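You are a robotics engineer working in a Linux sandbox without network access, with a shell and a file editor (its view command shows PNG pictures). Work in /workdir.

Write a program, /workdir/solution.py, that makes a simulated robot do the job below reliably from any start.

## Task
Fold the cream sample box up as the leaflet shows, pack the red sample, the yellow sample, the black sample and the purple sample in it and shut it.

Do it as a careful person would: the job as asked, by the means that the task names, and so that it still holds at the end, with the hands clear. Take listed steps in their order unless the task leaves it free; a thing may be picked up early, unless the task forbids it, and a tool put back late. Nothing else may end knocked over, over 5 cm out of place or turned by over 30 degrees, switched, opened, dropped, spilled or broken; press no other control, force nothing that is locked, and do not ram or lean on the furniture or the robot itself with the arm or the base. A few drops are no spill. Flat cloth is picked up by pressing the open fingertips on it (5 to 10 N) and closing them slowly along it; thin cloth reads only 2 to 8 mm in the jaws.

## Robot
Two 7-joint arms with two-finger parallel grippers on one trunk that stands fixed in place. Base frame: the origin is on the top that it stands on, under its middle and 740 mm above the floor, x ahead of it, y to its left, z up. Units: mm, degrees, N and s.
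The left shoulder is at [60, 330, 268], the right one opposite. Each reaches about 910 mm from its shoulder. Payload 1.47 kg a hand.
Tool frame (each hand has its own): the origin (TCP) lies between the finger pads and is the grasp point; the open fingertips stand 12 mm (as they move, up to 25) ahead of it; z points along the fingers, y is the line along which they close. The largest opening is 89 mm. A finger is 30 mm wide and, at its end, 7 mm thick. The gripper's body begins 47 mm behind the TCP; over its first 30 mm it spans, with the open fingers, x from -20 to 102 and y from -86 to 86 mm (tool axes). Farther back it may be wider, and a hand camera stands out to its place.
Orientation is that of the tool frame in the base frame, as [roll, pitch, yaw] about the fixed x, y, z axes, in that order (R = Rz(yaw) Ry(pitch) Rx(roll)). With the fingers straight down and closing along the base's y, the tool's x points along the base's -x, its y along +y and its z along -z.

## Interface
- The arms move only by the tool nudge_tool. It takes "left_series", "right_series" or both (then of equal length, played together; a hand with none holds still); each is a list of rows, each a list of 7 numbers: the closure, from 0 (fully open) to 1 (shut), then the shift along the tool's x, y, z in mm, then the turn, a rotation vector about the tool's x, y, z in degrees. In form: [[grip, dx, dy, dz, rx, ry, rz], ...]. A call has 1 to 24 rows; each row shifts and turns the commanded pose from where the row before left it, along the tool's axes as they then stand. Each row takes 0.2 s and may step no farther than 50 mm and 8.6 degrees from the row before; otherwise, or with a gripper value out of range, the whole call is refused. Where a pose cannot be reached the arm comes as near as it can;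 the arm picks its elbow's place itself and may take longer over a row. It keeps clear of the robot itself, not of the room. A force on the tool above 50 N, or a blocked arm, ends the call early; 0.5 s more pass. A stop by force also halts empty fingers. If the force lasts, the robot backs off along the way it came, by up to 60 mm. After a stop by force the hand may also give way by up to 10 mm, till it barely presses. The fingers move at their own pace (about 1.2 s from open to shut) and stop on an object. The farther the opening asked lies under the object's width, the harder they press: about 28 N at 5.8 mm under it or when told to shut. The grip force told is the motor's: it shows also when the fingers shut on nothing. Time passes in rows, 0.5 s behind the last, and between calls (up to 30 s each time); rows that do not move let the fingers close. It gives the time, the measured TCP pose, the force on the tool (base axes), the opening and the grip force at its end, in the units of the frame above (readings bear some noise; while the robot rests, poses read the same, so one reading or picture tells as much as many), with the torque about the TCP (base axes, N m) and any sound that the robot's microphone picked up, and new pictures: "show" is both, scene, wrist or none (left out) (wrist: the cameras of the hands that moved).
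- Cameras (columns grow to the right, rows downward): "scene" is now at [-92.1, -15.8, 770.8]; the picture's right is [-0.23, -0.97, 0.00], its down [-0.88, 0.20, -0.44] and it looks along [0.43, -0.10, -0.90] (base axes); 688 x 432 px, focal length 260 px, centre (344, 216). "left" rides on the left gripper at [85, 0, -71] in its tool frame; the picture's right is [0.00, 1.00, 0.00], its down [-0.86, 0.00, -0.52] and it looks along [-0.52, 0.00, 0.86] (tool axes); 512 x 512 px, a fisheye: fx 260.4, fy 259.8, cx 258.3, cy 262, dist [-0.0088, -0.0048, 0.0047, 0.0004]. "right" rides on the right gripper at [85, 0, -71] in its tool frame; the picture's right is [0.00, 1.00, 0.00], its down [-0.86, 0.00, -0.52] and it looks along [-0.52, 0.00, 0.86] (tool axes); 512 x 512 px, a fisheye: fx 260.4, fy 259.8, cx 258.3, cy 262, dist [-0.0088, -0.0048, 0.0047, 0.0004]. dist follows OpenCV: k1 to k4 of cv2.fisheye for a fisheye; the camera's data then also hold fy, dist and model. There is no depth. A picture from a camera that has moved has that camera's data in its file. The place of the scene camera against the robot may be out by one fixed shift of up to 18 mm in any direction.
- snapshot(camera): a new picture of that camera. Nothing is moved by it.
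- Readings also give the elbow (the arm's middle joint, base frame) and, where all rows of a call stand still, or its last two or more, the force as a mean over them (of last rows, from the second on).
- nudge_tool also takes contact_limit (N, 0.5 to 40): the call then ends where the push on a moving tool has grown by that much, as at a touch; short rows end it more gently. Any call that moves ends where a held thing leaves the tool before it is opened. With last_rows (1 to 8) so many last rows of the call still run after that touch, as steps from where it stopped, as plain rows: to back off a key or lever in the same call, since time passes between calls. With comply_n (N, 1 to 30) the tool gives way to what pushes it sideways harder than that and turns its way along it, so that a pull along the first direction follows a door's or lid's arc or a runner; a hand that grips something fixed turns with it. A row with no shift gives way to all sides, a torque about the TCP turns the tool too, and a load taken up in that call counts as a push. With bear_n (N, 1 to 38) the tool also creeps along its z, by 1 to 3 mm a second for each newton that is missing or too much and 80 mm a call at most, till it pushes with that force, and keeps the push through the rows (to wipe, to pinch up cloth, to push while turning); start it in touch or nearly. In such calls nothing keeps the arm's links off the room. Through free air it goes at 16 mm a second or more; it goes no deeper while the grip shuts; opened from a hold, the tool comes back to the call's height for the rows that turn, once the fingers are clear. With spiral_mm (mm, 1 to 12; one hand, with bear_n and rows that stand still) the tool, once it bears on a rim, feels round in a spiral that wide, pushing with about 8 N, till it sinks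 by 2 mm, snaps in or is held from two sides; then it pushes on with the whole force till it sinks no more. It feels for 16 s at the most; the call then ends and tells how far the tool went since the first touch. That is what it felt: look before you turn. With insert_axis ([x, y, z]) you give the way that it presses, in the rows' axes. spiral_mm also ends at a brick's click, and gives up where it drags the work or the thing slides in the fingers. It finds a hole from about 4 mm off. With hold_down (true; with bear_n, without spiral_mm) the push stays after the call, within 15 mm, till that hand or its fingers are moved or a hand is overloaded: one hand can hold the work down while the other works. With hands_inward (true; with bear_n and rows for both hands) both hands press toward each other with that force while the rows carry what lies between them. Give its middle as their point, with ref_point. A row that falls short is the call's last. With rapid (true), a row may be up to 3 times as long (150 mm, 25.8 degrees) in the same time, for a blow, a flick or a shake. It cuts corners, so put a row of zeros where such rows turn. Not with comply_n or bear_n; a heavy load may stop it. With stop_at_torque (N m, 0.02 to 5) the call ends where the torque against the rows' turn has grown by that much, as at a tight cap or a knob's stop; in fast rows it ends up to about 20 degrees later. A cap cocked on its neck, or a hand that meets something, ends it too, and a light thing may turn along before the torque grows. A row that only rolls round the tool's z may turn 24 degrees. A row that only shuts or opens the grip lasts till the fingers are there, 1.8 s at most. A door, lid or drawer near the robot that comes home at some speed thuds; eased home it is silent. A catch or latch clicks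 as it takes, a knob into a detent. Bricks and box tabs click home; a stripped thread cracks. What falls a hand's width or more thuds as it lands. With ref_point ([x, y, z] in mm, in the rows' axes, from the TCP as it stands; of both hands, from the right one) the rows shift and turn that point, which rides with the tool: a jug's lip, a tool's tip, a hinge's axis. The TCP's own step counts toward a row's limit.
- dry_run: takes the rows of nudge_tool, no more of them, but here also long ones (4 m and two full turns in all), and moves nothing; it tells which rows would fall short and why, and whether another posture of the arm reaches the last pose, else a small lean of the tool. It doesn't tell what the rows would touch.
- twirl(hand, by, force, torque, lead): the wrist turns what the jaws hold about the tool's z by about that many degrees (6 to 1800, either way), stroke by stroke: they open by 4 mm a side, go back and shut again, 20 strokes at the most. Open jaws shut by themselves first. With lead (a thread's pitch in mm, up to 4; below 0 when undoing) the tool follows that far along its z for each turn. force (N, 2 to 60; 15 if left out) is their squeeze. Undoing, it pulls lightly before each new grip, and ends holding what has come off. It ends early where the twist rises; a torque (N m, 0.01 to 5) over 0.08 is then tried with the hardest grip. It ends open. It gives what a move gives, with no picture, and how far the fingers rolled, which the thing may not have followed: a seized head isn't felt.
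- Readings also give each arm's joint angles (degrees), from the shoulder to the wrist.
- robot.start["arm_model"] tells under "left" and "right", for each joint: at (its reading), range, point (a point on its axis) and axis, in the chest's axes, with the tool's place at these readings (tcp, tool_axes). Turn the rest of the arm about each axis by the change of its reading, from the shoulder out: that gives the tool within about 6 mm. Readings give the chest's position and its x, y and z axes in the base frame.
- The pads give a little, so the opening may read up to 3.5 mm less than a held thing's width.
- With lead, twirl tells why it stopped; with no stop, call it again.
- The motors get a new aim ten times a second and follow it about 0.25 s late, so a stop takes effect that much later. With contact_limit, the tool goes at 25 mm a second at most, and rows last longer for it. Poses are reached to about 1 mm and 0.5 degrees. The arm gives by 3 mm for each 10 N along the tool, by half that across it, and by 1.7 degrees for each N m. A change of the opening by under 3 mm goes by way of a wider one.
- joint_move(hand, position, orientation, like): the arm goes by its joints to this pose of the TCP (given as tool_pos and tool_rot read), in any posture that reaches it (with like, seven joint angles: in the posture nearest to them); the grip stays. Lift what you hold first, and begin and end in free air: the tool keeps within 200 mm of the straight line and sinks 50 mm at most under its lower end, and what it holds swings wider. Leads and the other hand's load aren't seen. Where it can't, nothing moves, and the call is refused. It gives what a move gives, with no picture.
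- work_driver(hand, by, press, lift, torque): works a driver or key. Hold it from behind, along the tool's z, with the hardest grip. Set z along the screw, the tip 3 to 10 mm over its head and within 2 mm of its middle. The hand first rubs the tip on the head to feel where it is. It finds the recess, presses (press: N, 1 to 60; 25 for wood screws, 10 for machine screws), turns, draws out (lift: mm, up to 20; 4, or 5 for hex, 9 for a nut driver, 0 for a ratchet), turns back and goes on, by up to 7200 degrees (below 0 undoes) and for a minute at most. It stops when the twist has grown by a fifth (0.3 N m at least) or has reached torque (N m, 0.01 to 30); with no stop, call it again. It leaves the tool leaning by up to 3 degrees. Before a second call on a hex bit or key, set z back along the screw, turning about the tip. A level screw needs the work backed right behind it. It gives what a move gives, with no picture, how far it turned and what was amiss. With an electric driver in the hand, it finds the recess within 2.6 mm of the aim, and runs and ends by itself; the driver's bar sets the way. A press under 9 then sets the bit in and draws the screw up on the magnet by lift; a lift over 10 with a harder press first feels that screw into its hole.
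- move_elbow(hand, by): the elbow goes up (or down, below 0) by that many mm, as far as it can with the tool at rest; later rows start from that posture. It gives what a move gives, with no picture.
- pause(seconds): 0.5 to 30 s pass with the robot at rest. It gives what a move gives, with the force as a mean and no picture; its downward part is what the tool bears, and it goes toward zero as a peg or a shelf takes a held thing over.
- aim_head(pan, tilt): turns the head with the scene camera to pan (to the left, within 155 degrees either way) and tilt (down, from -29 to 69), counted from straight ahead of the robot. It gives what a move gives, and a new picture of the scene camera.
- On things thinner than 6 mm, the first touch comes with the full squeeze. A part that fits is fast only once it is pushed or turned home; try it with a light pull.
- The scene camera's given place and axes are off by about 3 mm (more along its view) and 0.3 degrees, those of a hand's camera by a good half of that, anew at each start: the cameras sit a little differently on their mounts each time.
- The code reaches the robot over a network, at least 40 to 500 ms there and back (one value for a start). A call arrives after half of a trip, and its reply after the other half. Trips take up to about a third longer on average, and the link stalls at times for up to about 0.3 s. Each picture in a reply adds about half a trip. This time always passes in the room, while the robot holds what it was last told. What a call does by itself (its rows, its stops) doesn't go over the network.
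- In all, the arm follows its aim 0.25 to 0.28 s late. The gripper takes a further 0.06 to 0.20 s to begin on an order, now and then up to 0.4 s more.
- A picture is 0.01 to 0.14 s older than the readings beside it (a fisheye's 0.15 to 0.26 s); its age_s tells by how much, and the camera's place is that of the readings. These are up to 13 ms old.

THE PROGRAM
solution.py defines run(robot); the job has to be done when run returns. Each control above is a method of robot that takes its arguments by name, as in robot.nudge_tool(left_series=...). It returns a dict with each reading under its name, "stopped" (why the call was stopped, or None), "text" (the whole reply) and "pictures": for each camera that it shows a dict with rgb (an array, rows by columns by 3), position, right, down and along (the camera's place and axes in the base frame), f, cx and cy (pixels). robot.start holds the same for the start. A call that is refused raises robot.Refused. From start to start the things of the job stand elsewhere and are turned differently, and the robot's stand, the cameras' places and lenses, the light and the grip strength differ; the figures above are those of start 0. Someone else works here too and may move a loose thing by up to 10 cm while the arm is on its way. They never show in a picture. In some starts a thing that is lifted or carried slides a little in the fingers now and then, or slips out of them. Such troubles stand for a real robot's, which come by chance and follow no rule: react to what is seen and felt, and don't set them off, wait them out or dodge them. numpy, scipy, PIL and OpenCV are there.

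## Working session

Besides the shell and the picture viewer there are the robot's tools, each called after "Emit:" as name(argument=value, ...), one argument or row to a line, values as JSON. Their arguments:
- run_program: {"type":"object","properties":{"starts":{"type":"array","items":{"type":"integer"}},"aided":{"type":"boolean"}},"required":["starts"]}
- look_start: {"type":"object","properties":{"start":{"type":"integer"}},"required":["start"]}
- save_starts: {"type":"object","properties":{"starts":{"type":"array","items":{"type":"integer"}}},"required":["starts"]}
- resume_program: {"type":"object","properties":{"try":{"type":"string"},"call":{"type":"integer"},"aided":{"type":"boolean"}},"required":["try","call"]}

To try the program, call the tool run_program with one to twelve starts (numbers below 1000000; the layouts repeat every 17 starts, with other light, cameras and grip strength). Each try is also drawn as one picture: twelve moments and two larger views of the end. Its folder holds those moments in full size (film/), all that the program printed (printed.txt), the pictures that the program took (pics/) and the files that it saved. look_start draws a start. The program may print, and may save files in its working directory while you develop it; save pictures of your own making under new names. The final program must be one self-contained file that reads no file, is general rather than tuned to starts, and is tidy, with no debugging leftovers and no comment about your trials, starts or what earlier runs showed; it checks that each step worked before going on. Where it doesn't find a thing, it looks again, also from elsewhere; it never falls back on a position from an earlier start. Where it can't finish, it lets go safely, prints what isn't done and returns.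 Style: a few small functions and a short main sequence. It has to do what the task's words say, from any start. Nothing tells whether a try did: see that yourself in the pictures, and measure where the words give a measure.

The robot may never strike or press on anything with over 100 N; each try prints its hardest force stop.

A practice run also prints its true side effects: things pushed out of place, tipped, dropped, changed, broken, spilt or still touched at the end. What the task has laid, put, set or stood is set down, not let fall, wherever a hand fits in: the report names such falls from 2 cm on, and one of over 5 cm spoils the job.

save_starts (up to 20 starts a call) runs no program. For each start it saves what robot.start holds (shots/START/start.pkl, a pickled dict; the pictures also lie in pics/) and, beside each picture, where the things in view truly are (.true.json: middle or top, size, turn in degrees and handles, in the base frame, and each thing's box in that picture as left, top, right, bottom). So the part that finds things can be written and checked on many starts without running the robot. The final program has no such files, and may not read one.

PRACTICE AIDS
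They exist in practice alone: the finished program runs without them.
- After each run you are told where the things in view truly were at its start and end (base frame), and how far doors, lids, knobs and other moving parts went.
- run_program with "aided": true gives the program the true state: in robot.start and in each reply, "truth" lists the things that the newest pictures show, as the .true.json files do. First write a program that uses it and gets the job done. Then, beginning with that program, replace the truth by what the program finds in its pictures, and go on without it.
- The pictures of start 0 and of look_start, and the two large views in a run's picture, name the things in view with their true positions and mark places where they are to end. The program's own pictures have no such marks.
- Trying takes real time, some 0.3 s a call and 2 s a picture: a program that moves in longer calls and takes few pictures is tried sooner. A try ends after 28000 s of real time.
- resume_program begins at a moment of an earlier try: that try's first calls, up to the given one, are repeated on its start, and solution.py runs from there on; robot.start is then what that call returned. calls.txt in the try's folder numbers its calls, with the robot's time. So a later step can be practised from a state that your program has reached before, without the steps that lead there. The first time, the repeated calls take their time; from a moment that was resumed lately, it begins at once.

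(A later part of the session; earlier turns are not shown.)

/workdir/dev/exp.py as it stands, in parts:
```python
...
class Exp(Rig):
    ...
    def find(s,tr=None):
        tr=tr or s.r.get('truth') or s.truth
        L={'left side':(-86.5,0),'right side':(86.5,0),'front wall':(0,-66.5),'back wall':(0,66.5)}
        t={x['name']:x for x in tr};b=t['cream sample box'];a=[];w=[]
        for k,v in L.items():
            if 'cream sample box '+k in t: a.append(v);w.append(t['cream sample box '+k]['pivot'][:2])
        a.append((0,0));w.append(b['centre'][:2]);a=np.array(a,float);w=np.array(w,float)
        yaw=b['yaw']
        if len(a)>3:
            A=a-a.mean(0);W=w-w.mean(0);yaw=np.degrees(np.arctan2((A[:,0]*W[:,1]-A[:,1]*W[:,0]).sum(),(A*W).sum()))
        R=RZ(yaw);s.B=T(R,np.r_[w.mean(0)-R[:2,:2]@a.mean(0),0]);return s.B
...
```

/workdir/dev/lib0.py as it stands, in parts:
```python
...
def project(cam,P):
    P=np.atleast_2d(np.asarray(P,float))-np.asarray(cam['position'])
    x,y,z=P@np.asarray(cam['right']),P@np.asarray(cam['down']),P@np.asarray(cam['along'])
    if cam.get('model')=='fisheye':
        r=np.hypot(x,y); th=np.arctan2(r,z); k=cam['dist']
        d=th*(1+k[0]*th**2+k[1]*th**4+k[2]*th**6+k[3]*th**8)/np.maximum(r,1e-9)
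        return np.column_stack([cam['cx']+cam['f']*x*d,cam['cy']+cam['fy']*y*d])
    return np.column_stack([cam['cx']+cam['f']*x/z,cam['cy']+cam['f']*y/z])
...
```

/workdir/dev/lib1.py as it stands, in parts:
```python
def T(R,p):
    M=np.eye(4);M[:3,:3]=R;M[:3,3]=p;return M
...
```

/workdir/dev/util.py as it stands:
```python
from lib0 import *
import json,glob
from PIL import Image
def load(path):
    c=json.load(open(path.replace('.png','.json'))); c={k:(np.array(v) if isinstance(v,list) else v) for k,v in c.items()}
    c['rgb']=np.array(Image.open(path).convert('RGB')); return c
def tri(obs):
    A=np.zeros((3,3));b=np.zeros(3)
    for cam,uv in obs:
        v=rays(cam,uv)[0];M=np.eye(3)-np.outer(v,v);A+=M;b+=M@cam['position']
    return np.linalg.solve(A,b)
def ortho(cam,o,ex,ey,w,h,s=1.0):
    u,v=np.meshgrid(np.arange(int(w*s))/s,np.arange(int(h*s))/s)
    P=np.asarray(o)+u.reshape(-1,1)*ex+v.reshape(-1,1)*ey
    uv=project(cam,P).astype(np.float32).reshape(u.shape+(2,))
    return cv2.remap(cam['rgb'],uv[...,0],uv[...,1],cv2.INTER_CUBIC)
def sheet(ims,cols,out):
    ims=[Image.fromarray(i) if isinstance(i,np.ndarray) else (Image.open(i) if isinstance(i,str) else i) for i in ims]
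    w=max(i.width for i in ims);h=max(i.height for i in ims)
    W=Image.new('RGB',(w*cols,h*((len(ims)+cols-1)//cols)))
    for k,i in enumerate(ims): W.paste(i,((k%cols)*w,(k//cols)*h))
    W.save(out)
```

View /tmp/a.png

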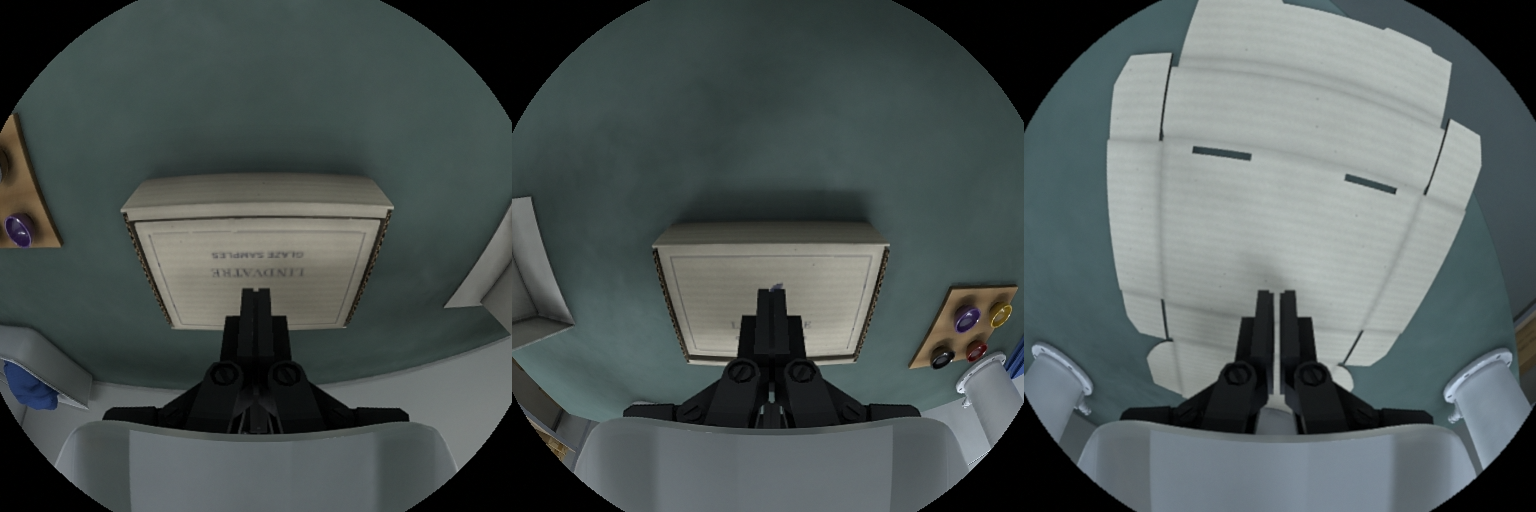

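```bash
cd /workdir/runs; for r in 043 044 045 046 047 048 049 050; do echo "=== $r"; d=$(ls -d ${r}_*); sed -n '/^def run(robot)/,$p' $d/solution.py; done; for r in 044 049 050; do echo == $r; cat ${r}_*/printed.txt | cut -c1-190 | head -40; done
```

```text
=== 043
def run(robot):
    g=Exp(robot);g.snap('left');g.find(g.truth);P=g.P
    g.go(left=[P((-92,10,80),(0.1,0,-1))],right=[P((58,10,40),(-0.2,0,-1))])
    g.go(left=[(P((-55,10,80),(0.15,0,-1)),1),P((-55,10,4),(0.15,0,-1))],right=[P((120,0,60),(-0.2,0,-1))]);g.hold('left',25)
    g.snap('right');print(g.find(g.truth)[:2,3])
    fold_flap(g,'right',(86.5,0),(1,0),45,(0,1,0),['box','right side','right front'])
    print(g.find(g.truth)[:2,3])
    ear(g,'right',1,-1,(-0.2,0,-1),(0,1,0),over=155,dwell=4,a0=-65,keys=['box','right side','right front'])
    nudge_side(g,'right',1)
=== 044
def run(robot):
    g=Exp(robot);g.snap('right');g.find(g.truth);P=g.P;h='right';xdir=(-1,0,0)
    g.go(left=[P((-55,10,60),(0.15,0,-1))],right=[P((110,-20,90),(-0.1,0,-1))])
    g.go(right=[P((90,-120,90),(0,0.12,-1),(-1,1,0)),P((0,-150,70),(0,0.12,-1),(-1,0,0))])
    g.go(left=[P((0,42,60),(0.05,-0.3,-1))]);g.go(left=[P((0,42,5),(0.05,-0.3,-1))],step=20);g.hold('left',28)
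    g.snap('right');print(g.find(g.truth)[:2,3])
    front_lift(g,h,xdir)
    def S(t,cam=None,h='right'): g.st(h,t,['front','side','wall top','inner'],cam=cam);print('   gap',g.r['right_finger_gap'],g.r['right_finger_force'])
    W=lambda y,z,x=0:g.P((x,y,z),(0,0,-1),xdir)
    print(g.find(g.truth)[:2,3])
    roll3(g,h,xdir)
    g.go(**{h:[W(-64,25)]},step=2);S('down1')
    g.go(**{h:[W(-64,20)]},step=2);S('down2')
    g.go(**{h:[W(-64,15)]},step=2);S('down3')
    g.go(**{h:[(None,1)]});S('hard')
    g.go(**{h:[W(-64,10)]},step=2);S('down4',h)
    g.go(**{h:[(None,0.6)]});g.go(**{h:[W(-64,70)]},step=20);S('free',h)
=== 045
def run(robot):
    g=Exp(robot);g.snap('right');g.find(g.truth);P=g.P;h='right';xdir=(-1,0,0)
    g.grip['right']=1
    def S(t,cam=None,h='right'): g.st(h,t,['front wall','wall top','inner'],cam=cam);print('   gap',g.r['right_finger_gap'],g.r['right_finger_force'])
    def D(z,gr): 
        g.r=g.robot.nudge_tool(right_series=[[gr,0,0,z/3,0,0,0]]*3);g.cmd[h]=g.pose(h)
    S('start')
    g.go(**{h:[(None,grip_for(8))]});S('light')
    for k in range(3): D(3,grip_for(8));S('down')
    g.go(**{h:[(None,grip_for(20))]});S('open')
    D(-14,grip_for(20));S('up')
    g.go(**{h:[(None,grip_for(8))]});S('light')
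    for k in range(4): D(4,grip_for(8));S('down')
    g.go(**{h:[(None,0.6)]});D(-50,0.6);S('free',h)
=== 046
def run(robot):
    g=Exp(robot);g.snap('right');g.find(g.truth);P=g.P;h='right';xdir=(-1,0,0)
    g.grip['right']=1
    def S(t,cam=None,h='right'): g.st(h,t,['front wall','wall top','inner'],cam=cam);print('   gap',g.r['right_finger_gap'],g.r['right_finger_force'])
    W=lambda y,z,x=58:g.P((x,y,z),(0,0,-1),xdir)
    g.go(**{h:[(None,grip_for(17))]});S('open')
    g.go(**{h:[W(-62.5,18,0),W(-62.5,18)]},step=15);S('moved')
    g.go(**{h:[(None,grip_for(11))]});S('light')
    L=lambda x,y,z:g.P((x,y,z),(0.3,0,-1),(0,1,0))
    g.go(left=[P((0,42,70),(0.05,-0.3,-1))]);g.go(left=[L(-70,30,90),L(-70,-58,80),L(-70,-58,62)]);S('over',h='left')
    for z in(56,53,50,47,44,41):
        g.go(left=[L(-70,-58,z)],step=2);S('press',h='left')
        if g.force('left')[2]>32:break
    g.go(left=[L(-70,-58,80)]);S('up',h='left',cam='right')
    g.go(**{h:[(None,0.6)]});g.go(**{h:[W(-63,70)]},step=20);S('free',h)
=== 047
def run(robot):
    g=Exp(robot);g.snap('right');g.find(g.truth);P=g.P;h='right';xdir=(-1,0,0)
    g.grip['right']=grip_for(11);g.grip['left']=1
    def S(t,cam=None,h='right'): g.st(h,t,['front wall','wall top','inner'],cam=cam);print('   gap',g.r['right_finger_gap'],g.r['right_finger_force'])
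    S('start',h='left')
    g.go(**{h:[(None,grip_for(7.5))]});S('firm',h='left')
    g.go(**{h:[(None,1)]});S('hard',h='left')
    g.r=g.robot.nudge_tool(left_series=[[1,0,0,1,0,0,0]]*2);S('more',h='left')
    print(g.r['text'][-300:])
    L=lambda x,y,z:g.P((x,y,z),(0.3,0,-1),(0,1,0))
    g.cmd['left']=g.pose('left')
    g.go(left=[L(-70,-58,80),L(-150,-30,120)]);S('up',h='left',cam='right')
    g.go(**{h:[(None,0.6)]});g.go(**{h:[g.P((58,-63,70),(0,0,-1),xdir)]},step=20);S('free',h)
=== 048
def run(robot):
    g=Exp(robot);g.snap('right');g.find(g.truth);P=g.P;h='right';xdir=(-1,0,0)
    g.grip['right']=grip_for(12);g.grip['left']=1
    def S(t,cam=None,h='right'): g.st(h,t,['front wall','wall top','inner','side'],cam=cam);print('   gap',g.r['right_finger_gap'],g.r['right_finger_force'],g.force('right'))
    g.go(right=[(P((58,-63,20),(0,0,-1),xdir),grip_for(15)),P((58,-63,9),(0,0,-1),xdir)],step=4);S('deep')
    g.go(right=[(None,grip_for(11))]);S('light')
    L=lambda x,y,z:g.P((x,y,z),(0.3,0,-1),(0,1,0))
    g.cmd['left']=g.pose('left')
    g.go(left=[L(-10,42,65),L(-70,-58,65)],step=30)
    g.go(left=[L(-70,-58,48)],step=5);S('press',h='left')
    for k in range(8):
        f=g.force('left')[2]
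        if f>43 or 'click' in g.r['text']:break
        g.r=g.robot.nudge_tool(left_series=[[1,0,0,min(1.2,(46-f)/8),0,0,0]]*2);S('press',h='left')
    g.r=g.robot.pause(seconds=4);S('wait',h='left')
    g.cmd['left']=g.pose('left')
    g.go(left=[L(-70,-58,70),L(-150,-30,120)]);S('up',h='left')
    g.go(right=[(None,0.6)]);S('open',cam='right')
=== 049
def run(robot):
    g=Exp(robot);g.snap('right');g.find(g.truth);P=g.P;h='right';xdir=(-1,0,0)
    g.grip['right']=grip_for(11);g.grip['left']=1
    def S(t,cam=None,h='right'): g.st(h,t,['front wall','wall top','inner','side'],cam=cam);print('   gap',g.r['right_finger_gap'],g.r['right_finger_force'],g.force('right'))
    L=lambda x,y,z:g.P((x,y,z),(0.3,0,-1),(0,1,0))
    g.go(right=[(None,grip_for(7.5))]);S('firm',h='left')
    for k in range(8):
        f=g.force('left')[2]
        if f>41 or 'click' in g.r['text']:break
        g.r=g.robot.nudge_tool(left_series=[[1,0,0,min(1.2,(46-f)/8),0,0,0]]*2);S('press',h='left')
    g.r=g.robot.pause(seconds=3);S('wait',h='left')
    g.cmd['left']=g.pose('left')
    g.go(left=[L(-70,-58,70),L(-150,-30,120)]);S('up',h='left')
    g.go(right=[(None,0.6)]);S('open',cam='right')
=== 050
def run(robot):
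    g=Exp(robot);g.snap('right');g.find(g.truth);P=g.P;X=(-1,0,0);Y=(0,1,0)
    g.grip['right']=0.6;g.grip['left']=1
    K=['box','back','lid']
    g.go(right=[P((58,-63,20),(0,0,-1),X),(None,grip_for(7)),(None,grip_for(7))])
    ear(g,'left',-1,1,(0.2,0,-1),Y,over=150,dwell=4,a0=-55,keys=['box','left back'])
    g.go(right=[(None,0.6)]);g.go(right=[P((58,-63,80),(0,0,-1),X),P((130,20,80),(-0.2,0,-1),Y)],left=[P((-55,-30,70),(0.15,0,-1))])
    g.go(left=[P((-55,-30,4),(0.15,0,-1))],step=20);g.hold('left',12)
    g.snap('right');g.find(g.truth)
    ear(g,'right',1,1,(-0.2,0,-1),Y,over=150,dwell=4,a0=-55,keys=['box','right back'])
    g.cmd['left']=g.pose('left')
    g.go(left=[P((-55,-30,80),(0.15,0,-1)),P((-60,135,80),(0.2,0,-1)),P((-60,135,30),(0.2,0,-1))],right=[P((130,130,80),(-0.2,0,-1))])
    g.go(left=[P((-60,135,4),(0.2,0,-1))],step=20);g.hold('left',22)
    g.go(right=[P((25,290,70),(0,-0.12,-1),X)])
    g.snap('scene');g.find(g.truth)
    fold_flap(g,'right',(25,234.1),(0,1),42,X,['box','lid'],over=172,deep=2)
    g.go(right=[P((130,260,80),(-0.1,0,-1),(-1,1,0)),P((130,188,70),(-0.1,0,-1),Y)])
    g.snap('scene');g.find(g.truth)
    fold_flap(g,'right',(82,188),(1,0),37.5,Y,['box','lid'],over=150,deep=1,m=10)
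    g.cmd['left']=g.pose('left')
    g.go(left=[P((-60,135,70),(0.2,0,-1)),P((-130,188,70),(0.1,0,-1))]);g.go(right=[P((40,175,70),(-0.2,0,-1))])
    g.go(right=[P((40,175,4),(-0.2,0,-1))],step=20);g.hold('right',22)
    g.snap('scene');g.find(g.truth)
    fold_flap(g,'left',(-82,188),(-1,0),37.5,Y,['box','lid'],over=150,deep=1,m=10)
    g.cmd['right']=g.pose('right')
    g.go(right=[P((40,175,80),(-0.2,0,-1)),P((150,175,120),(-0.2,0,-1))],left=[P((-150,175,120),(0.2,0,-1))]);g.A('end')
== 044
[301.4  61.4]
pass1 r [   0.9 -111.8   41.8] e [ 0.8 -4.1  2.7] F [ 3.2 -9.9  8.5] b=([303.0, 60.0, 1.0], -94.0, 0) fw=-0.2 iw=34.5 lfe=89.6 ls=92.0 rfe=90.9 rs=92.0 wt=25.1 
back r [   1.3 -143.6    4.5] e [0. 0. 0.] F [-1.4 -0.1  0.2] b=([303.0, 60.0, 1.0], -94.0, 0) fw=-0.1 iw=12.1 lfe=89.6 ls=92.0 rfe=90.9 rs=92.0 wt=7.0 
pass2 r [  -0.4 -100.2   31.8] e [-0.4 -2.   1.6] F [-0.5 -4.5  1.2] b=([303.0, 60.0, 1.0], -94.0, 0) fw=9.6 iw=36.1 lfe=89.6 ls=91.9 rfe=90.9 rs=92.0 wt=27.4 
pinched r [  -0.2 -114.8   25.9] e [-0.1  2.5  1.6] F [0.4 1.9 0.6] b=([303.0, 59.0, 1.0], -94.0, 0) fw=8.6 iw=49.8 lfe=89.6 ls=91.9 rfe=90.9 rs=92.0 wt=30.4 
over r [  0.2 -62.9  72.3] e [ 0.3 -2.7 -0. ] F [-0.2 -3.2 -1.7] b=([303.0, 59.0, 4.0], -94.0, 3) fw=85.2 iw=7.8 lfe=89.6 ls=91.9 rfe=90.9 rs=91.9 wt=7.1 
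rest r [  0.9 -91.6 118.4] e [0. 0. 0.] F [-0.   0.3  0.7] b=([303.0, 59.0, 1.0], -94.0, 0) fw=45.8 iw=20.9 lfe=89.6 ls=91.9 rfe=90.8 rs=91.9 wt=12.6 
[302.6  59. ]
flat r [  0.2 -45.9  50.2] e [0.3 1.4 2. ] F [-0.2 -1.9  4. ] fw=90.6 iw=50.9 lfe=90.2 ls=91.9 rfe=90.8 rs=91.9 wt=33.7 
   gap 43.9 0.1
135 r [ -0.6 -53.3  36.9] e [-0.6  2.5  3.5] F [ 0.7 -0.5  4. ] fw=90.5 iw=89.5 lfe=89.9 ls=91.9 rfe=90.8 rs=91.9 wt=33.8 
   gap 28.5 2.7
165 r [ -0.6 -60.9  35.3] e [-0.6  1.8  1.9] F [-3.3 -0.2  0.7] fw=88.7 iw=124.7 lfe=89.6 ls=91.9 rfe=89.6 rs=91.9 wt=27.2 
   gap 15.6 7.8
180 r [ -0.2 -61.7  35.3] e [-0.   3.6  2.2] F [-2.6  3.1  1.5] fw=90.6 iw=133.1 lfe=90.0 ls=91.9 rfe=90.0 rs=91.9 wt=26.8 
   gap 12.4 7.0
down1 r [ -0.9 -61.6  32.6] e [-0.9  2.3  7.6] F [ 2.6 -1.7 14.8] fw=90.6 iw=132.1 lfe=90.1 ls=91.9 rfe=90.1 rs=91.9 wt=30.2 
   gap 12.9 9.3
down2 r [ -1.8 -61.5  28.5] e [-1.7  2.3  8.5] F [ 2.9 -1.3 14.8] fw=90.6 iw=130.5 lfe=90.1 ls=91.9 rfe=90.1 rs=91.9 wt=34.8 
   gap 13.1 9.8
down3 r [ -2.6 -61.6  22.8] e [-2.4  2.2  7.8] F [ 1.7 -1.8 14.2] fw=90.7 iw=128.5 lfe=90.1 ls=91.9 rfe=90.1 rs=91.9 wt=40.5 
   gap 13.1 9.8
hard r [ -2.7 -62.6  20.8] e [-2.6  1.4  5.8] F [-0.6 -0.2 11.3] fw=90.7 iw=126.2 lfe=90.1 ls=92.0 rfe=90.1 rs=91.9 wt=48.0 
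   gap 11.0 20.1
down4 r [ -2.5 -63.5  19.8] e [-2.4  0.5  9.8] F [ 2.6 -5.2 20.5] fw=90.7 iw=121.9 lfe=90.0 ls=92.0 rfe=90.0 rs=92.0 wt=57.1 
   gap 9.1 19.8
free r [  0.8 -63.3  70.5] e [0. 0. 0.] F [-0.4  0.5  0.1] fw=52.3 iw=75.8 lfe=89.2 ls=91.9 rfe=89.2 rs=91.8 wt=28.4 
   gap 35.5 0.0
== 049
firm l [-70.1 -55.9  50.8] e [0.3 0.1 0. ] F [-12.1  -4.5  28.1] fw=90.5 iw=109.6 ls=88.3 rs=88.3 wt=68.6 
   gap 10.7 10.3 [-0.1 -1.1  5.8]
press l [-69.9 -55.8  50.7] e [ 0.4  0.2 -0.1] F [-11.2  -6.4  33.2] fw=90.5 iw=109.6 ls=88.3 rs=88.3 wt=68.7 
   gap 10.7 9.8 [ 1.2 -1.5  5. ]
press l [-69.7 -55.6  50.5] e [ 0.7  0.6 -0.3] F [-16.8  -9.1  44. ] fw=90.6 iw=109.6 ls=88.3 rs=88.3 wt=68.7 
   gap 10.7 10.4 [ 0.1 -2.1  5.7]
wait l [-69.1 -55.1  50.5] e [ 1.2  1.  -0.3] F [-14.3  -8.   42.6] fw=90.6 iw=109.8 ls=88.3 rs=88.3 wt=68.7 
   gap 10.5 9.9 [ 1.1 -3.3  6.4]
up l [-148.6  -34.1  106. ] e [0. 0. 0.] F [-0.   0.2  0.5] fw=89.6 iw=92.4 ls=89.1 rs=89.2 wt=88.2  heard: click, click
   gap 9.4 7.6 [-1.1 -3.2  7.2]
open r [ 60.5 -63.2   4.4] e [0. 0. 0.] F [0.1 0.2 0.6] fw=89.3 iw=92.7 ls=89.1 rs=89.1 wt=86.4 
   gap 36.2 0.1 [ 0.2 -0.1  0.6]
== 050
ear30 l [-81.6 104.8  14.7] e [0. 0. 0.] F [-0.4  0.8  0. ] b=([303.0, 64.0, 2.0], -95.0, 0) lbe=26.5 
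earmax l [-52.7  37.5  13.5] e [-0.1  0.5 -0.1] F [ 1.7 -0.6 -0.3] b=([302.0, 65.0, 2.0], -95.0, 0) lbe=156.8 
earrest l [-64.   98.2  69.4] e [0. 0. 0.] F [ 1.4  0.6 -0.5] b=([303.0, 65.0, 2.0], -95.0, 0) lbe=91.5 
ear30 r [ 81.1 105.2  14.6] e [0. 0. 0.] F [-0.4  0.8  0. ] b=([303.0, 64.0, 2.0], -95.0, 0) rbe=28.5 
earmax r [54.  37.9 13.8] e [-0.   0.2 -0.2] F [-0.4  0.5  0.8] b=([303.0, 64.0, 2.0], -95.0, 0) rbe=158.9 
earrest r [62.6 98.2 70.1] e [0. 0. 0.] F [-1.1 -0.5 -0.8] b=([303.0, 64.0, 2.0], -95.0, 0) rbe=92.7 
seek 4 0.2 -5.0 0.3 0.9044063531418871
seek 8 3.4 -5.6 1.0 1.2044063531418843
seek 12 5.8 -7.5 0.1 1.7044063531418843
pass1 r [ 25.3 235.6  35.8] e [0. 0. 0.] F [-0.5  0.1  1.3] b=([303.0, 65.0, 2.0], -96.0, 0) llw=0.5 l=0.2 lf=-0.0 rlw=0.2 
back r [ 25.2 291.2   3.8] e [0. 0. 0.] F [-0.   0.2  0. ] b=([303.0, 65.0, 2.0], -96.0, 0) llw=0.5 l=0.2 lf=-0.0 rlw=0.2 
pass2 r [ 23.9 228.8  32. ] e [-0.4  8.4  8.2] F [-3.3 11.2  6.7] b=([303.0, 65.0, 2.0], -96.0, 0) llw=0.6 l=0.3 lf=-0.0 rlw=0.2 
over r [ 19.  228.   26.2] e [-4.2 17.2 20.8] F [-2.7 17.1 20.1] b=([303.0, 65.0, 2.0], -96.0, 0) llw=1.0 l=0.3 lf=-0.0 rlw=0.2 
max r [ 18.8 227.9  26. ] e [-4.4 17.  20.6] F [-2.9 17.7 20.9] b=([302.0, 65.0, 2.0], -96.0, 0) llw=1.0 l=0.3 lf=-0.0 rlw=0.2 
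rest r [ 25.2 252.1  63.7] e [0. 0. 0.] F [-0.2  0.5 -0.4] b=([302.0, 65.0, 2.0], -96.0, 0) llw=1.0 l=0.3 lf=-0.0 rlw=0.2 
seek 4 4.0 -1.3 2.5 0.8044063531418821
seek 8 7.7 -2.2 3.8 0.9044063531418836
pass1 r [ 81.8 187.3  32.3] e [0. 0. 0.] F [-0.1  0.2  0.4] b=([303.0, 65.0, 2.0], -96.0, 0) llw=1.0 l=0.2 lf=-0.0 rlw=-0.1 
back r [134.1 188.6   4.4] e [0. 0. 0.] F [-0.   0.1 -0.6] b=([303.0, 65.0, 2.0], -96.0, 0) llw=1.0 l=0.2 lf=-0.0 rlw=-0.1 
pass2 r [ 69.7 187.8  21.4] e [0. 0. 0.] F [-0.7  0.4  0.2] b=([303.0, 65.0, 2.0], -96.0, 0) llw=1.0 l=0.2 lf=0.0 rlw=-0.1 
over r [ 65.5 188.3  15.8] e [0. 0. 0.] F [ 0.9 -0.2  0.1] b=([303.0, 65.0, 2.0], -96.0, 0) llw=1.0 l=0.2 lf=0.0 rlw=-0.1 
max r [ 65.6 188.3  15.9] e [0.2 0.  0.1] F [-0.2  0.4  0. ] b=([303.0, 65.0, 2.0], -96.0, 0) llw=1.0 l=0.2 lf=0.0 rlw=-0.0 
rest r [101.2 187.2  59.6] e [0. 0. 0.] F [-0.1  0.5  0. ] b=([303.0, 65.0, 2.0], -96.0, 0) llw=1.0 l=0.2 lf=0.0 rlw=-0.0 
seek 4 0.6 -0.4 -0.7 45.70440635314189
seek 8 0.1 -7.7 0.0 3.9044063531418836
seek 12 3.2 -10.8 12.5 3.104406353141883
pass1 l [-81.  184.9  27.5] e [0. 0. 0.] F [-0.7 -1.1  1.2] b=([302.0, 64.0, 2.0], -96.0, 0) llw=-0.0 l=0.0 lf=0.1 rlw=0.2 
back l [-132.6  191.8   12.2] e [0. 0. 0.] F [-0.3 -2.4 -3.4] b=([302.0, 64.0, 2.0], -96.0, 0) llw=-0.0 l=0.0 lf=0.1 rlw=0.2 stopped in row 8 (left hand): the arm was blocked (forearm on som
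pass2 l [-67.1 195.3  33.6] e [0. 0. 0.] F [-0.1  0.2 -0.1] b=([302.0, 64.0, 2.0], -96.0, 0) llw=-0.0 l=0.0 lf=0.1 rlw=0.2 
over l [-64.9 187.6  16.5] e [0. 0. 0.] F [ 1.1  0.5 -0.4] b=([302.0, 64.0, 2.0], -96.0, 0) llw=-0.0 l=0.0 lf=0.1 rlw=0.2 
max l [-64.9 187.6  16.5] e [0. 0. 0.] F [ 0.2  0.1 -0.1] b=([302.0, 64.0, 2.0], -96.0, 0) llw=-0.0 l=0.0 lf=0.1 rlw=0.2 
rest l [-101.7  187.6   58.4] e [0. 0. 0.] F [-0.2 -0.4 -0.4] b=([302.0, 64.0, 2.0], -96.0, 0) llw=0.0 l=0.0 lf=0.1 rlw=0.2 
end ([302.0, 64.0, 2.0], -96.0, 0) lbe=91 ls=89 rbe=93 rs=89
```

```bash
cd /workdir/runs; python3 -c "
import sys,pickle,glob;sys.path.insert(0,'/workdir/dev')
from util import *
ims=[]
for s in (13,2,4):
    for f in sorted(glob.glob(f'071_start{s}/k0[123]*.pkl')):
        d=pickle.load(open(f,'rb'));ims.append(d['pic']['rgb'][:,88:600] if d['cam']=='scene' else d['pic']['rgb'])
sheet(ims,3,'/tmp/a.png')"
```

```text
(no output)
```

View /tmp/a.png

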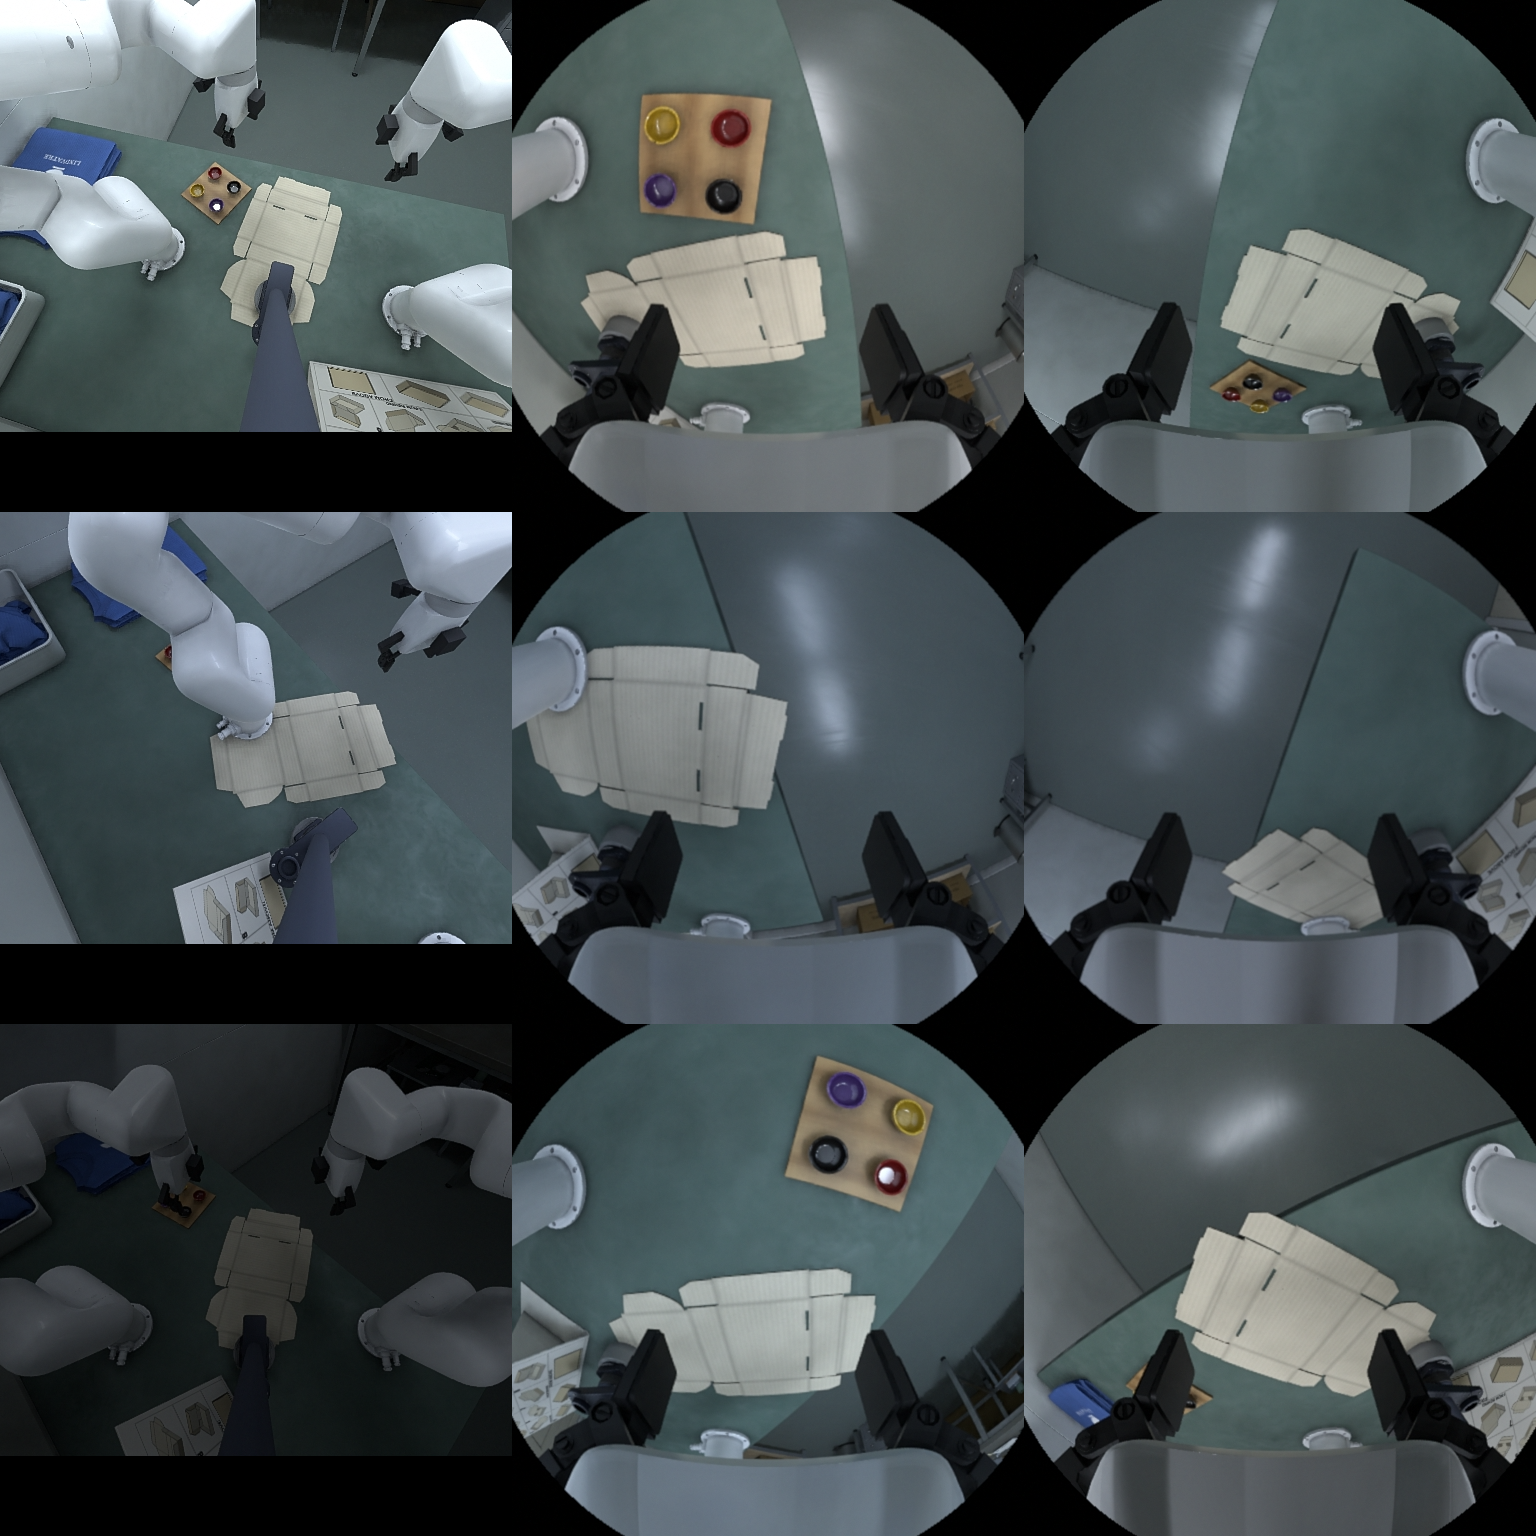

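```bash
cd /workdir/dev; cat > data.py <<'E'
import pickle,glob,json,numpy as np
def shots():
    for i in range(17):
        s=pickle.load(open(f'/workdir/shots/{i}/start.pkl','rb'));tr={}
        for c in('scene','left','right'):
            for t in json.load(open(f'/workdir/shots/{i}/pics/000_{c}.true.json'))['things']: tr[t['name']]=t
        yield i,s,tr
def kept(pat):
    for f in sorted(glob.glob(f'/workdir/runs/{pat}')):
        d=pickle.load(open(f,'rb'));d['file']=f;d['tr']={t['name']:t for t in d['truth']};yield d
E
cat > /tmp/c.py <<'E'
import sys;sys.path.insert(0,'/workdir/dev')
from util import *;from data import *
def lc(cam,P):
    im=cv2.GaussianBlur(cam['rgb'].astype(np.float32),(0,0),1.2)+2;uv=project(cam,P).round().astype(int);H,W=im.shape[:2]
    ok=(uv[:,0]>=0)&(uv[:,0]<W)&(uv[:,1]>=0)&(uv[:,1]<H)
    if cam.get('model'): ok&=(uv[:,1]<290)&(np.hypot(uv[:,0]-258,uv[:,1]-262)<270)
    L=np.log(im[uv[ok,1],uv[ok,0]]);return np.c_[L[:,0]-L[:,1],L[:,2]-L[:,1],L[:,1]]
def rep(tag,cam,tr):
    if 'cream sample box' not in tr: return
    b=tr['cream sample box'];a=np.radians(b['yaw']);R=np.array([[np.cos(a),-np.sin(a)],[np.sin(a),np.cos(a)]])
    g=np.mgrid[-70:71:10,-150:50:10].reshape(2,-1).T@R.T+b['centre'][:2]
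    c=lc(cam,np.c_[g,np.full(len(g),3)])
    g=np.mgrid[60:290:10,-300:300:10].reshape(2,-1).T;t=lc(cam,np.c_[g,np.zeros(len(g))])
    if len(c)<30 or len(t)<100: return
    t=t[t[:,2]>np.log(14)];k=np.argsort(t[:,0]+t[:,1]);t=t[k[len(k)//20:len(k)//3]]
    t0=np.median(t,0);c0=np.median(c,0)
    print(tag,'table',t0.round(2),t.std(0).round(2),'card',(c0-t0).round(2),(1.5*np.median(abs(c-c0),0)).round(2))
for i,s,tr in shots():
    for c in('scene','left','right'): rep(f'{i} {c}',s['pictures'][c],tr)
for d in kept('071*/k0[23]*'): rep(d['file'][-22:],d['pic'],d['tr'])
E
python3 /tmp/c.py
```

```text
0 scene table [-0.08 -0.09  4.54] [0.02 0.02 0.05] card [ 0.19 -0.05  0.56] [0.   0.   0.03]
0 right table [-0.1  -0.06  4.75] [0.09 0.08 0.07] card [ 0.2  -0.04  0.59] [0.   0.   0.02]
1 scene table [-0.16 -0.06  4.35] [0.03 0.03 0.1 ] card [ 0.2  -0.05  0.62] [0.   0.01 0.05]
1 left table [-0.19  0.1   4.41] [0.02 0.02 0.11] card [ 0.21 -0.06  0.59] [0.   0.   0.05]
1 right table [-0.22 -0.02  4.36] [0.15 0.12 0.17] card [ 0.21 -0.05  0.6 ] [0.   0.01 0.05]
2 scene table [-0.23  0.05  4.53] [0.01 0.   0.03] card [ 0.21 -0.06  0.56] [0.   0.   0.03]
2 left table [-0.04  0.    5.  ] [0.08 0.02 0.31] card [ 0.01 -0.    0.08] [0.   0.   0.02]
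2 right table [-0.25  0.04  4.37] [0.   0.   0.03] card [ 0.23 -0.05  0.64] [0.   0.   0.04]
3 scene table [-0.21 -0.    4.24] [0.02 0.02 0.07] card [ 0.22 -0.05  0.77] [0.   0.   0.03]
3 left table [-0.19 -0.01  4.45] [0.01 0.   0.08] card [ 0.21 -0.04  0.75] [0.   0.   0.04]
3 right table [-0.27  0.01  4.25] [0.13 0.11 0.09] card [ 0.22 -0.05  0.7 ] [0.   0.   0.04]
4 scene table [-0.28 -0.02  3.34] [0.01 0.01 0.1 ] card [ 0.28 -0.05  0.8 ] [0.01 0.01 0.04]
4 left table [-0.27  0.03  4.5 ] [0.   0.   0.09] card [ 0.22 -0.05  0.7 ] [0.   0.   0.04]
4 right table [-0.21 -0.02  4.44] [0.01 0.   0.1 ] card [ 0.22 -0.05  0.73] [0.   0.   0.05]
5 scene table [-0.22  0.01  4.67] [0.05 0.05 0.1 ] card [ 0.21 -0.05  0.58] [0.   0.01 0.07]
6 scene table [-0.23 -0.    4.18] [0.01 0.   0.06] card [ 0.23 -0.06  0.53] [0.   0.01 0.11]
7 scene table [-0.19 -0.04  4.45] [0.02 0.02 0.08] card [ 0.21 -0.05  0.61] [0.   0.   0.04]
8 scene table [-0.15 -0.04  4.44] [0.02 0.02 0.06] card [ 0.2  -0.06  0.52] [0.   0.01 0.04]
8 right table [-0.21 -0.04  4.35] [0.09 0.08 0.08] card [ 0.22 -0.05  0.55] [0.   0.01 0.04]
9 scene table [-0.23  0.04  4.44] [0.01 0.   0.06] card [ 0.22 -0.05  0.56] [0.   0.   0.05]
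9 left table [-0.2   0.01  4.52] [0.04 0.04 0.04] card [ 0.21 -0.05  0.58] [0.   0.   0.06]
9 right table [-0.17  0.01  4.44] [0.12 0.09 0.09] card [ 0.21 -0.05  0.59] [0.   0.   0.05]
10 scene table [-0.16 -0.02  4.4 ] [0.03 0.03 0.08] card [ 0.2  -0.05  0.8 ] [0.   0.   0.02]
10 left table [-0.18 -0.04  4.39] [0.06 0.06 0.09] card [ 0.21 -0.04  0.83] [0.   0.   0.03]
10 right table [-0.17 -0.03  4.39] [0.05 0.05 0.08] card [ 0.21 -0.04  0.77] [0.   0.   0.03]
11 scene table [-0.22 -0.02  4.54] [0.03 0.03 0.08] card [ 0.2  -0.05  0.58] [0.   0.   0.04]
11 right table [-0.2   0.    4.42] [0.04 0.04 0.07] card [ 0.21 -0.05  0.6 ] [0.   0.   0.05]
12 scene table [-0.18 -0.01  4.37] [0.02 0.02 0.04] card [ 0.2  -0.06  0.55] [0.   0.01 0.05]
12 left table [-0.18 -0.02  4.6 ] [0.01 0.01 0.03] card [ 0.21 -0.05  0.56] [0.   0.   0.06]
12 right table [-0.2  -0.02  4.37] [0.11 0.09 0.1 ] card [ 0.21 -0.05  0.57] [0.   0.01 0.06]
13 scene table [-0.21 -0.03  4.66] [0.01 0.   0.07] card [ 0.2  -0.05  0.53] [0.   0.   0.04]
13 left table [-0.16 -0.04  4.51] [0.16 0.21 0.19] card [ 0.19 -0.04  0.49] [0.   0.   0.03]
13 right table [-0.24 -0.02  4.49] [0.14 0.11 0.11] card [ 0.22 -0.04  0.58] [0.   0.   0.03]
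14 scene table [-0.16 -0.02  4.6 ] [0.02 0.02 0.06] card [ 0.2  -0.05  0.5 ] [0.   0.   0.07]
14 right table [-0.19 -0.02  4.62] [0.01 0.   0.04] card [ 0.21 -0.05  0.57] [0.   0.   0.08]
15 scene table [-0.19 -0.02  4.17] [0.01 0.01 0.1 ] card [ 0.22 -0.06  0.55] [0.   0.01 0.15]
15 left table [-0.24  0.03  4.41] [0.   0.   0.06] card [ 0.22 -0.05  0.57] [0.   0.01 0.13]
15 right table [-0.24  0.01  4.15] [0.01 0.01 0.12] card [ 0.23 -0.06  0.42] [0.   0.01 0.17]
16 scene table [-0.19  0.01  4.53] [0.02 0.02 0.04] card [ 0.2  -0.05  0.56] [0.   0.   0.02]
16 left table [-0.21 -0.    4.62] [0.12 0.13 0.13] card [ 0.21 -0.05  0.57] [0.   0.   0.02]
16 right table [-0.23  0.02  4.4 ] [0.08 0.06 0.05] card [ 0.22 -0.05  0.58] [0.   0.   0.02]
_start11/k03_right.pkl table [-0.2   0.    4.48] [0.01 0.   0.05] card [ 0.21 -0.05  0.66] [0.   0.   0.05]
1_start13/k02_left.pkl table [-0.19 -0.04  4.53] [0.01 0.   0.04] card [ 0.22 -0.04  0.68] [0.   0.   0.06]
_start13/k03_right.pkl table [-0.25 -0.02  4.44] [0.   0.   0.05] card [ 0.23 -0.04  0.7 ] [0.   0.   0.05]
71_start2/k02_left.pkl table [-0.04 -0.01  4.85] [0.   0.   0.07] card [0.   0.   0.06] [0.   0.   0.08]
71_start4/k02_left.pkl table [-0.27  0.03  4.53] [0.   0.   0.05] card [ 0.22 -0.05  0.7 ] [0.   0.   0.03]
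1_start4/k03_right.pkl table [-0.21 -0.02  4.52] [0.01 0.   0.07] card [ 0.22 -0.05  0.62] [0.   0.   0.07]
71_start5/k02_left.pkl table [ 0.01 -0.06  4.92] [0.08 0.03 0.27] card [0.01 0.   0.15] [0.   0.   0.03]
1_start8/k03_right.pkl table [ 0.   -0.1   4.91] [0.07 0.02 0.22] card [0.   0.01 0.08] [0.   0.   0.04]
```

```bash
cd /workdir/dev; cat > /tmp/c.py <<'E'
import sys;sys.path.insert(0,'/workdir/dev')
from util import *;from data import *
ims=[]
for pat,y0,h in(('071_start5/k04*',290,250),('071_start8/k04*',70,250)):
    d=next(kept(pat));b=d['tr']['cream sample box'];a=np.radians(b['yaw']);ex=np.array([np.cos(a),np.sin(a),0]);ey=np.array([-np.sin(a),np.cos(a),0])
    o=np.r_[b['centre'][:2],3]-150*ex+y0*ey
    im=ortho(d['pic'],o,ex,-ey,300,h,3).copy()
    for x in range(-140,141,20): cv2.line(im,((x+150)*3,0),((x+150)*3,8),(255,0,0));cv2.putText(im,str(x),((x+150)*3-12,22),0,0.4,(255,255,0))
    for y in range(-180,290,20):
        cv2.putText(im,str(y),(2,(y0-y)*3+4),0,0.4,(255,255,0))
        for x in range(-140,141,20): cv2.circle(im,((x+150)*3,(y0-y)*3),1,(255,0,0),-1)
    ims.append(im)
sheet(ims,2,'/tmp/a.png')
E
python3 /tmp/c.py
```

```text
(no output)
```

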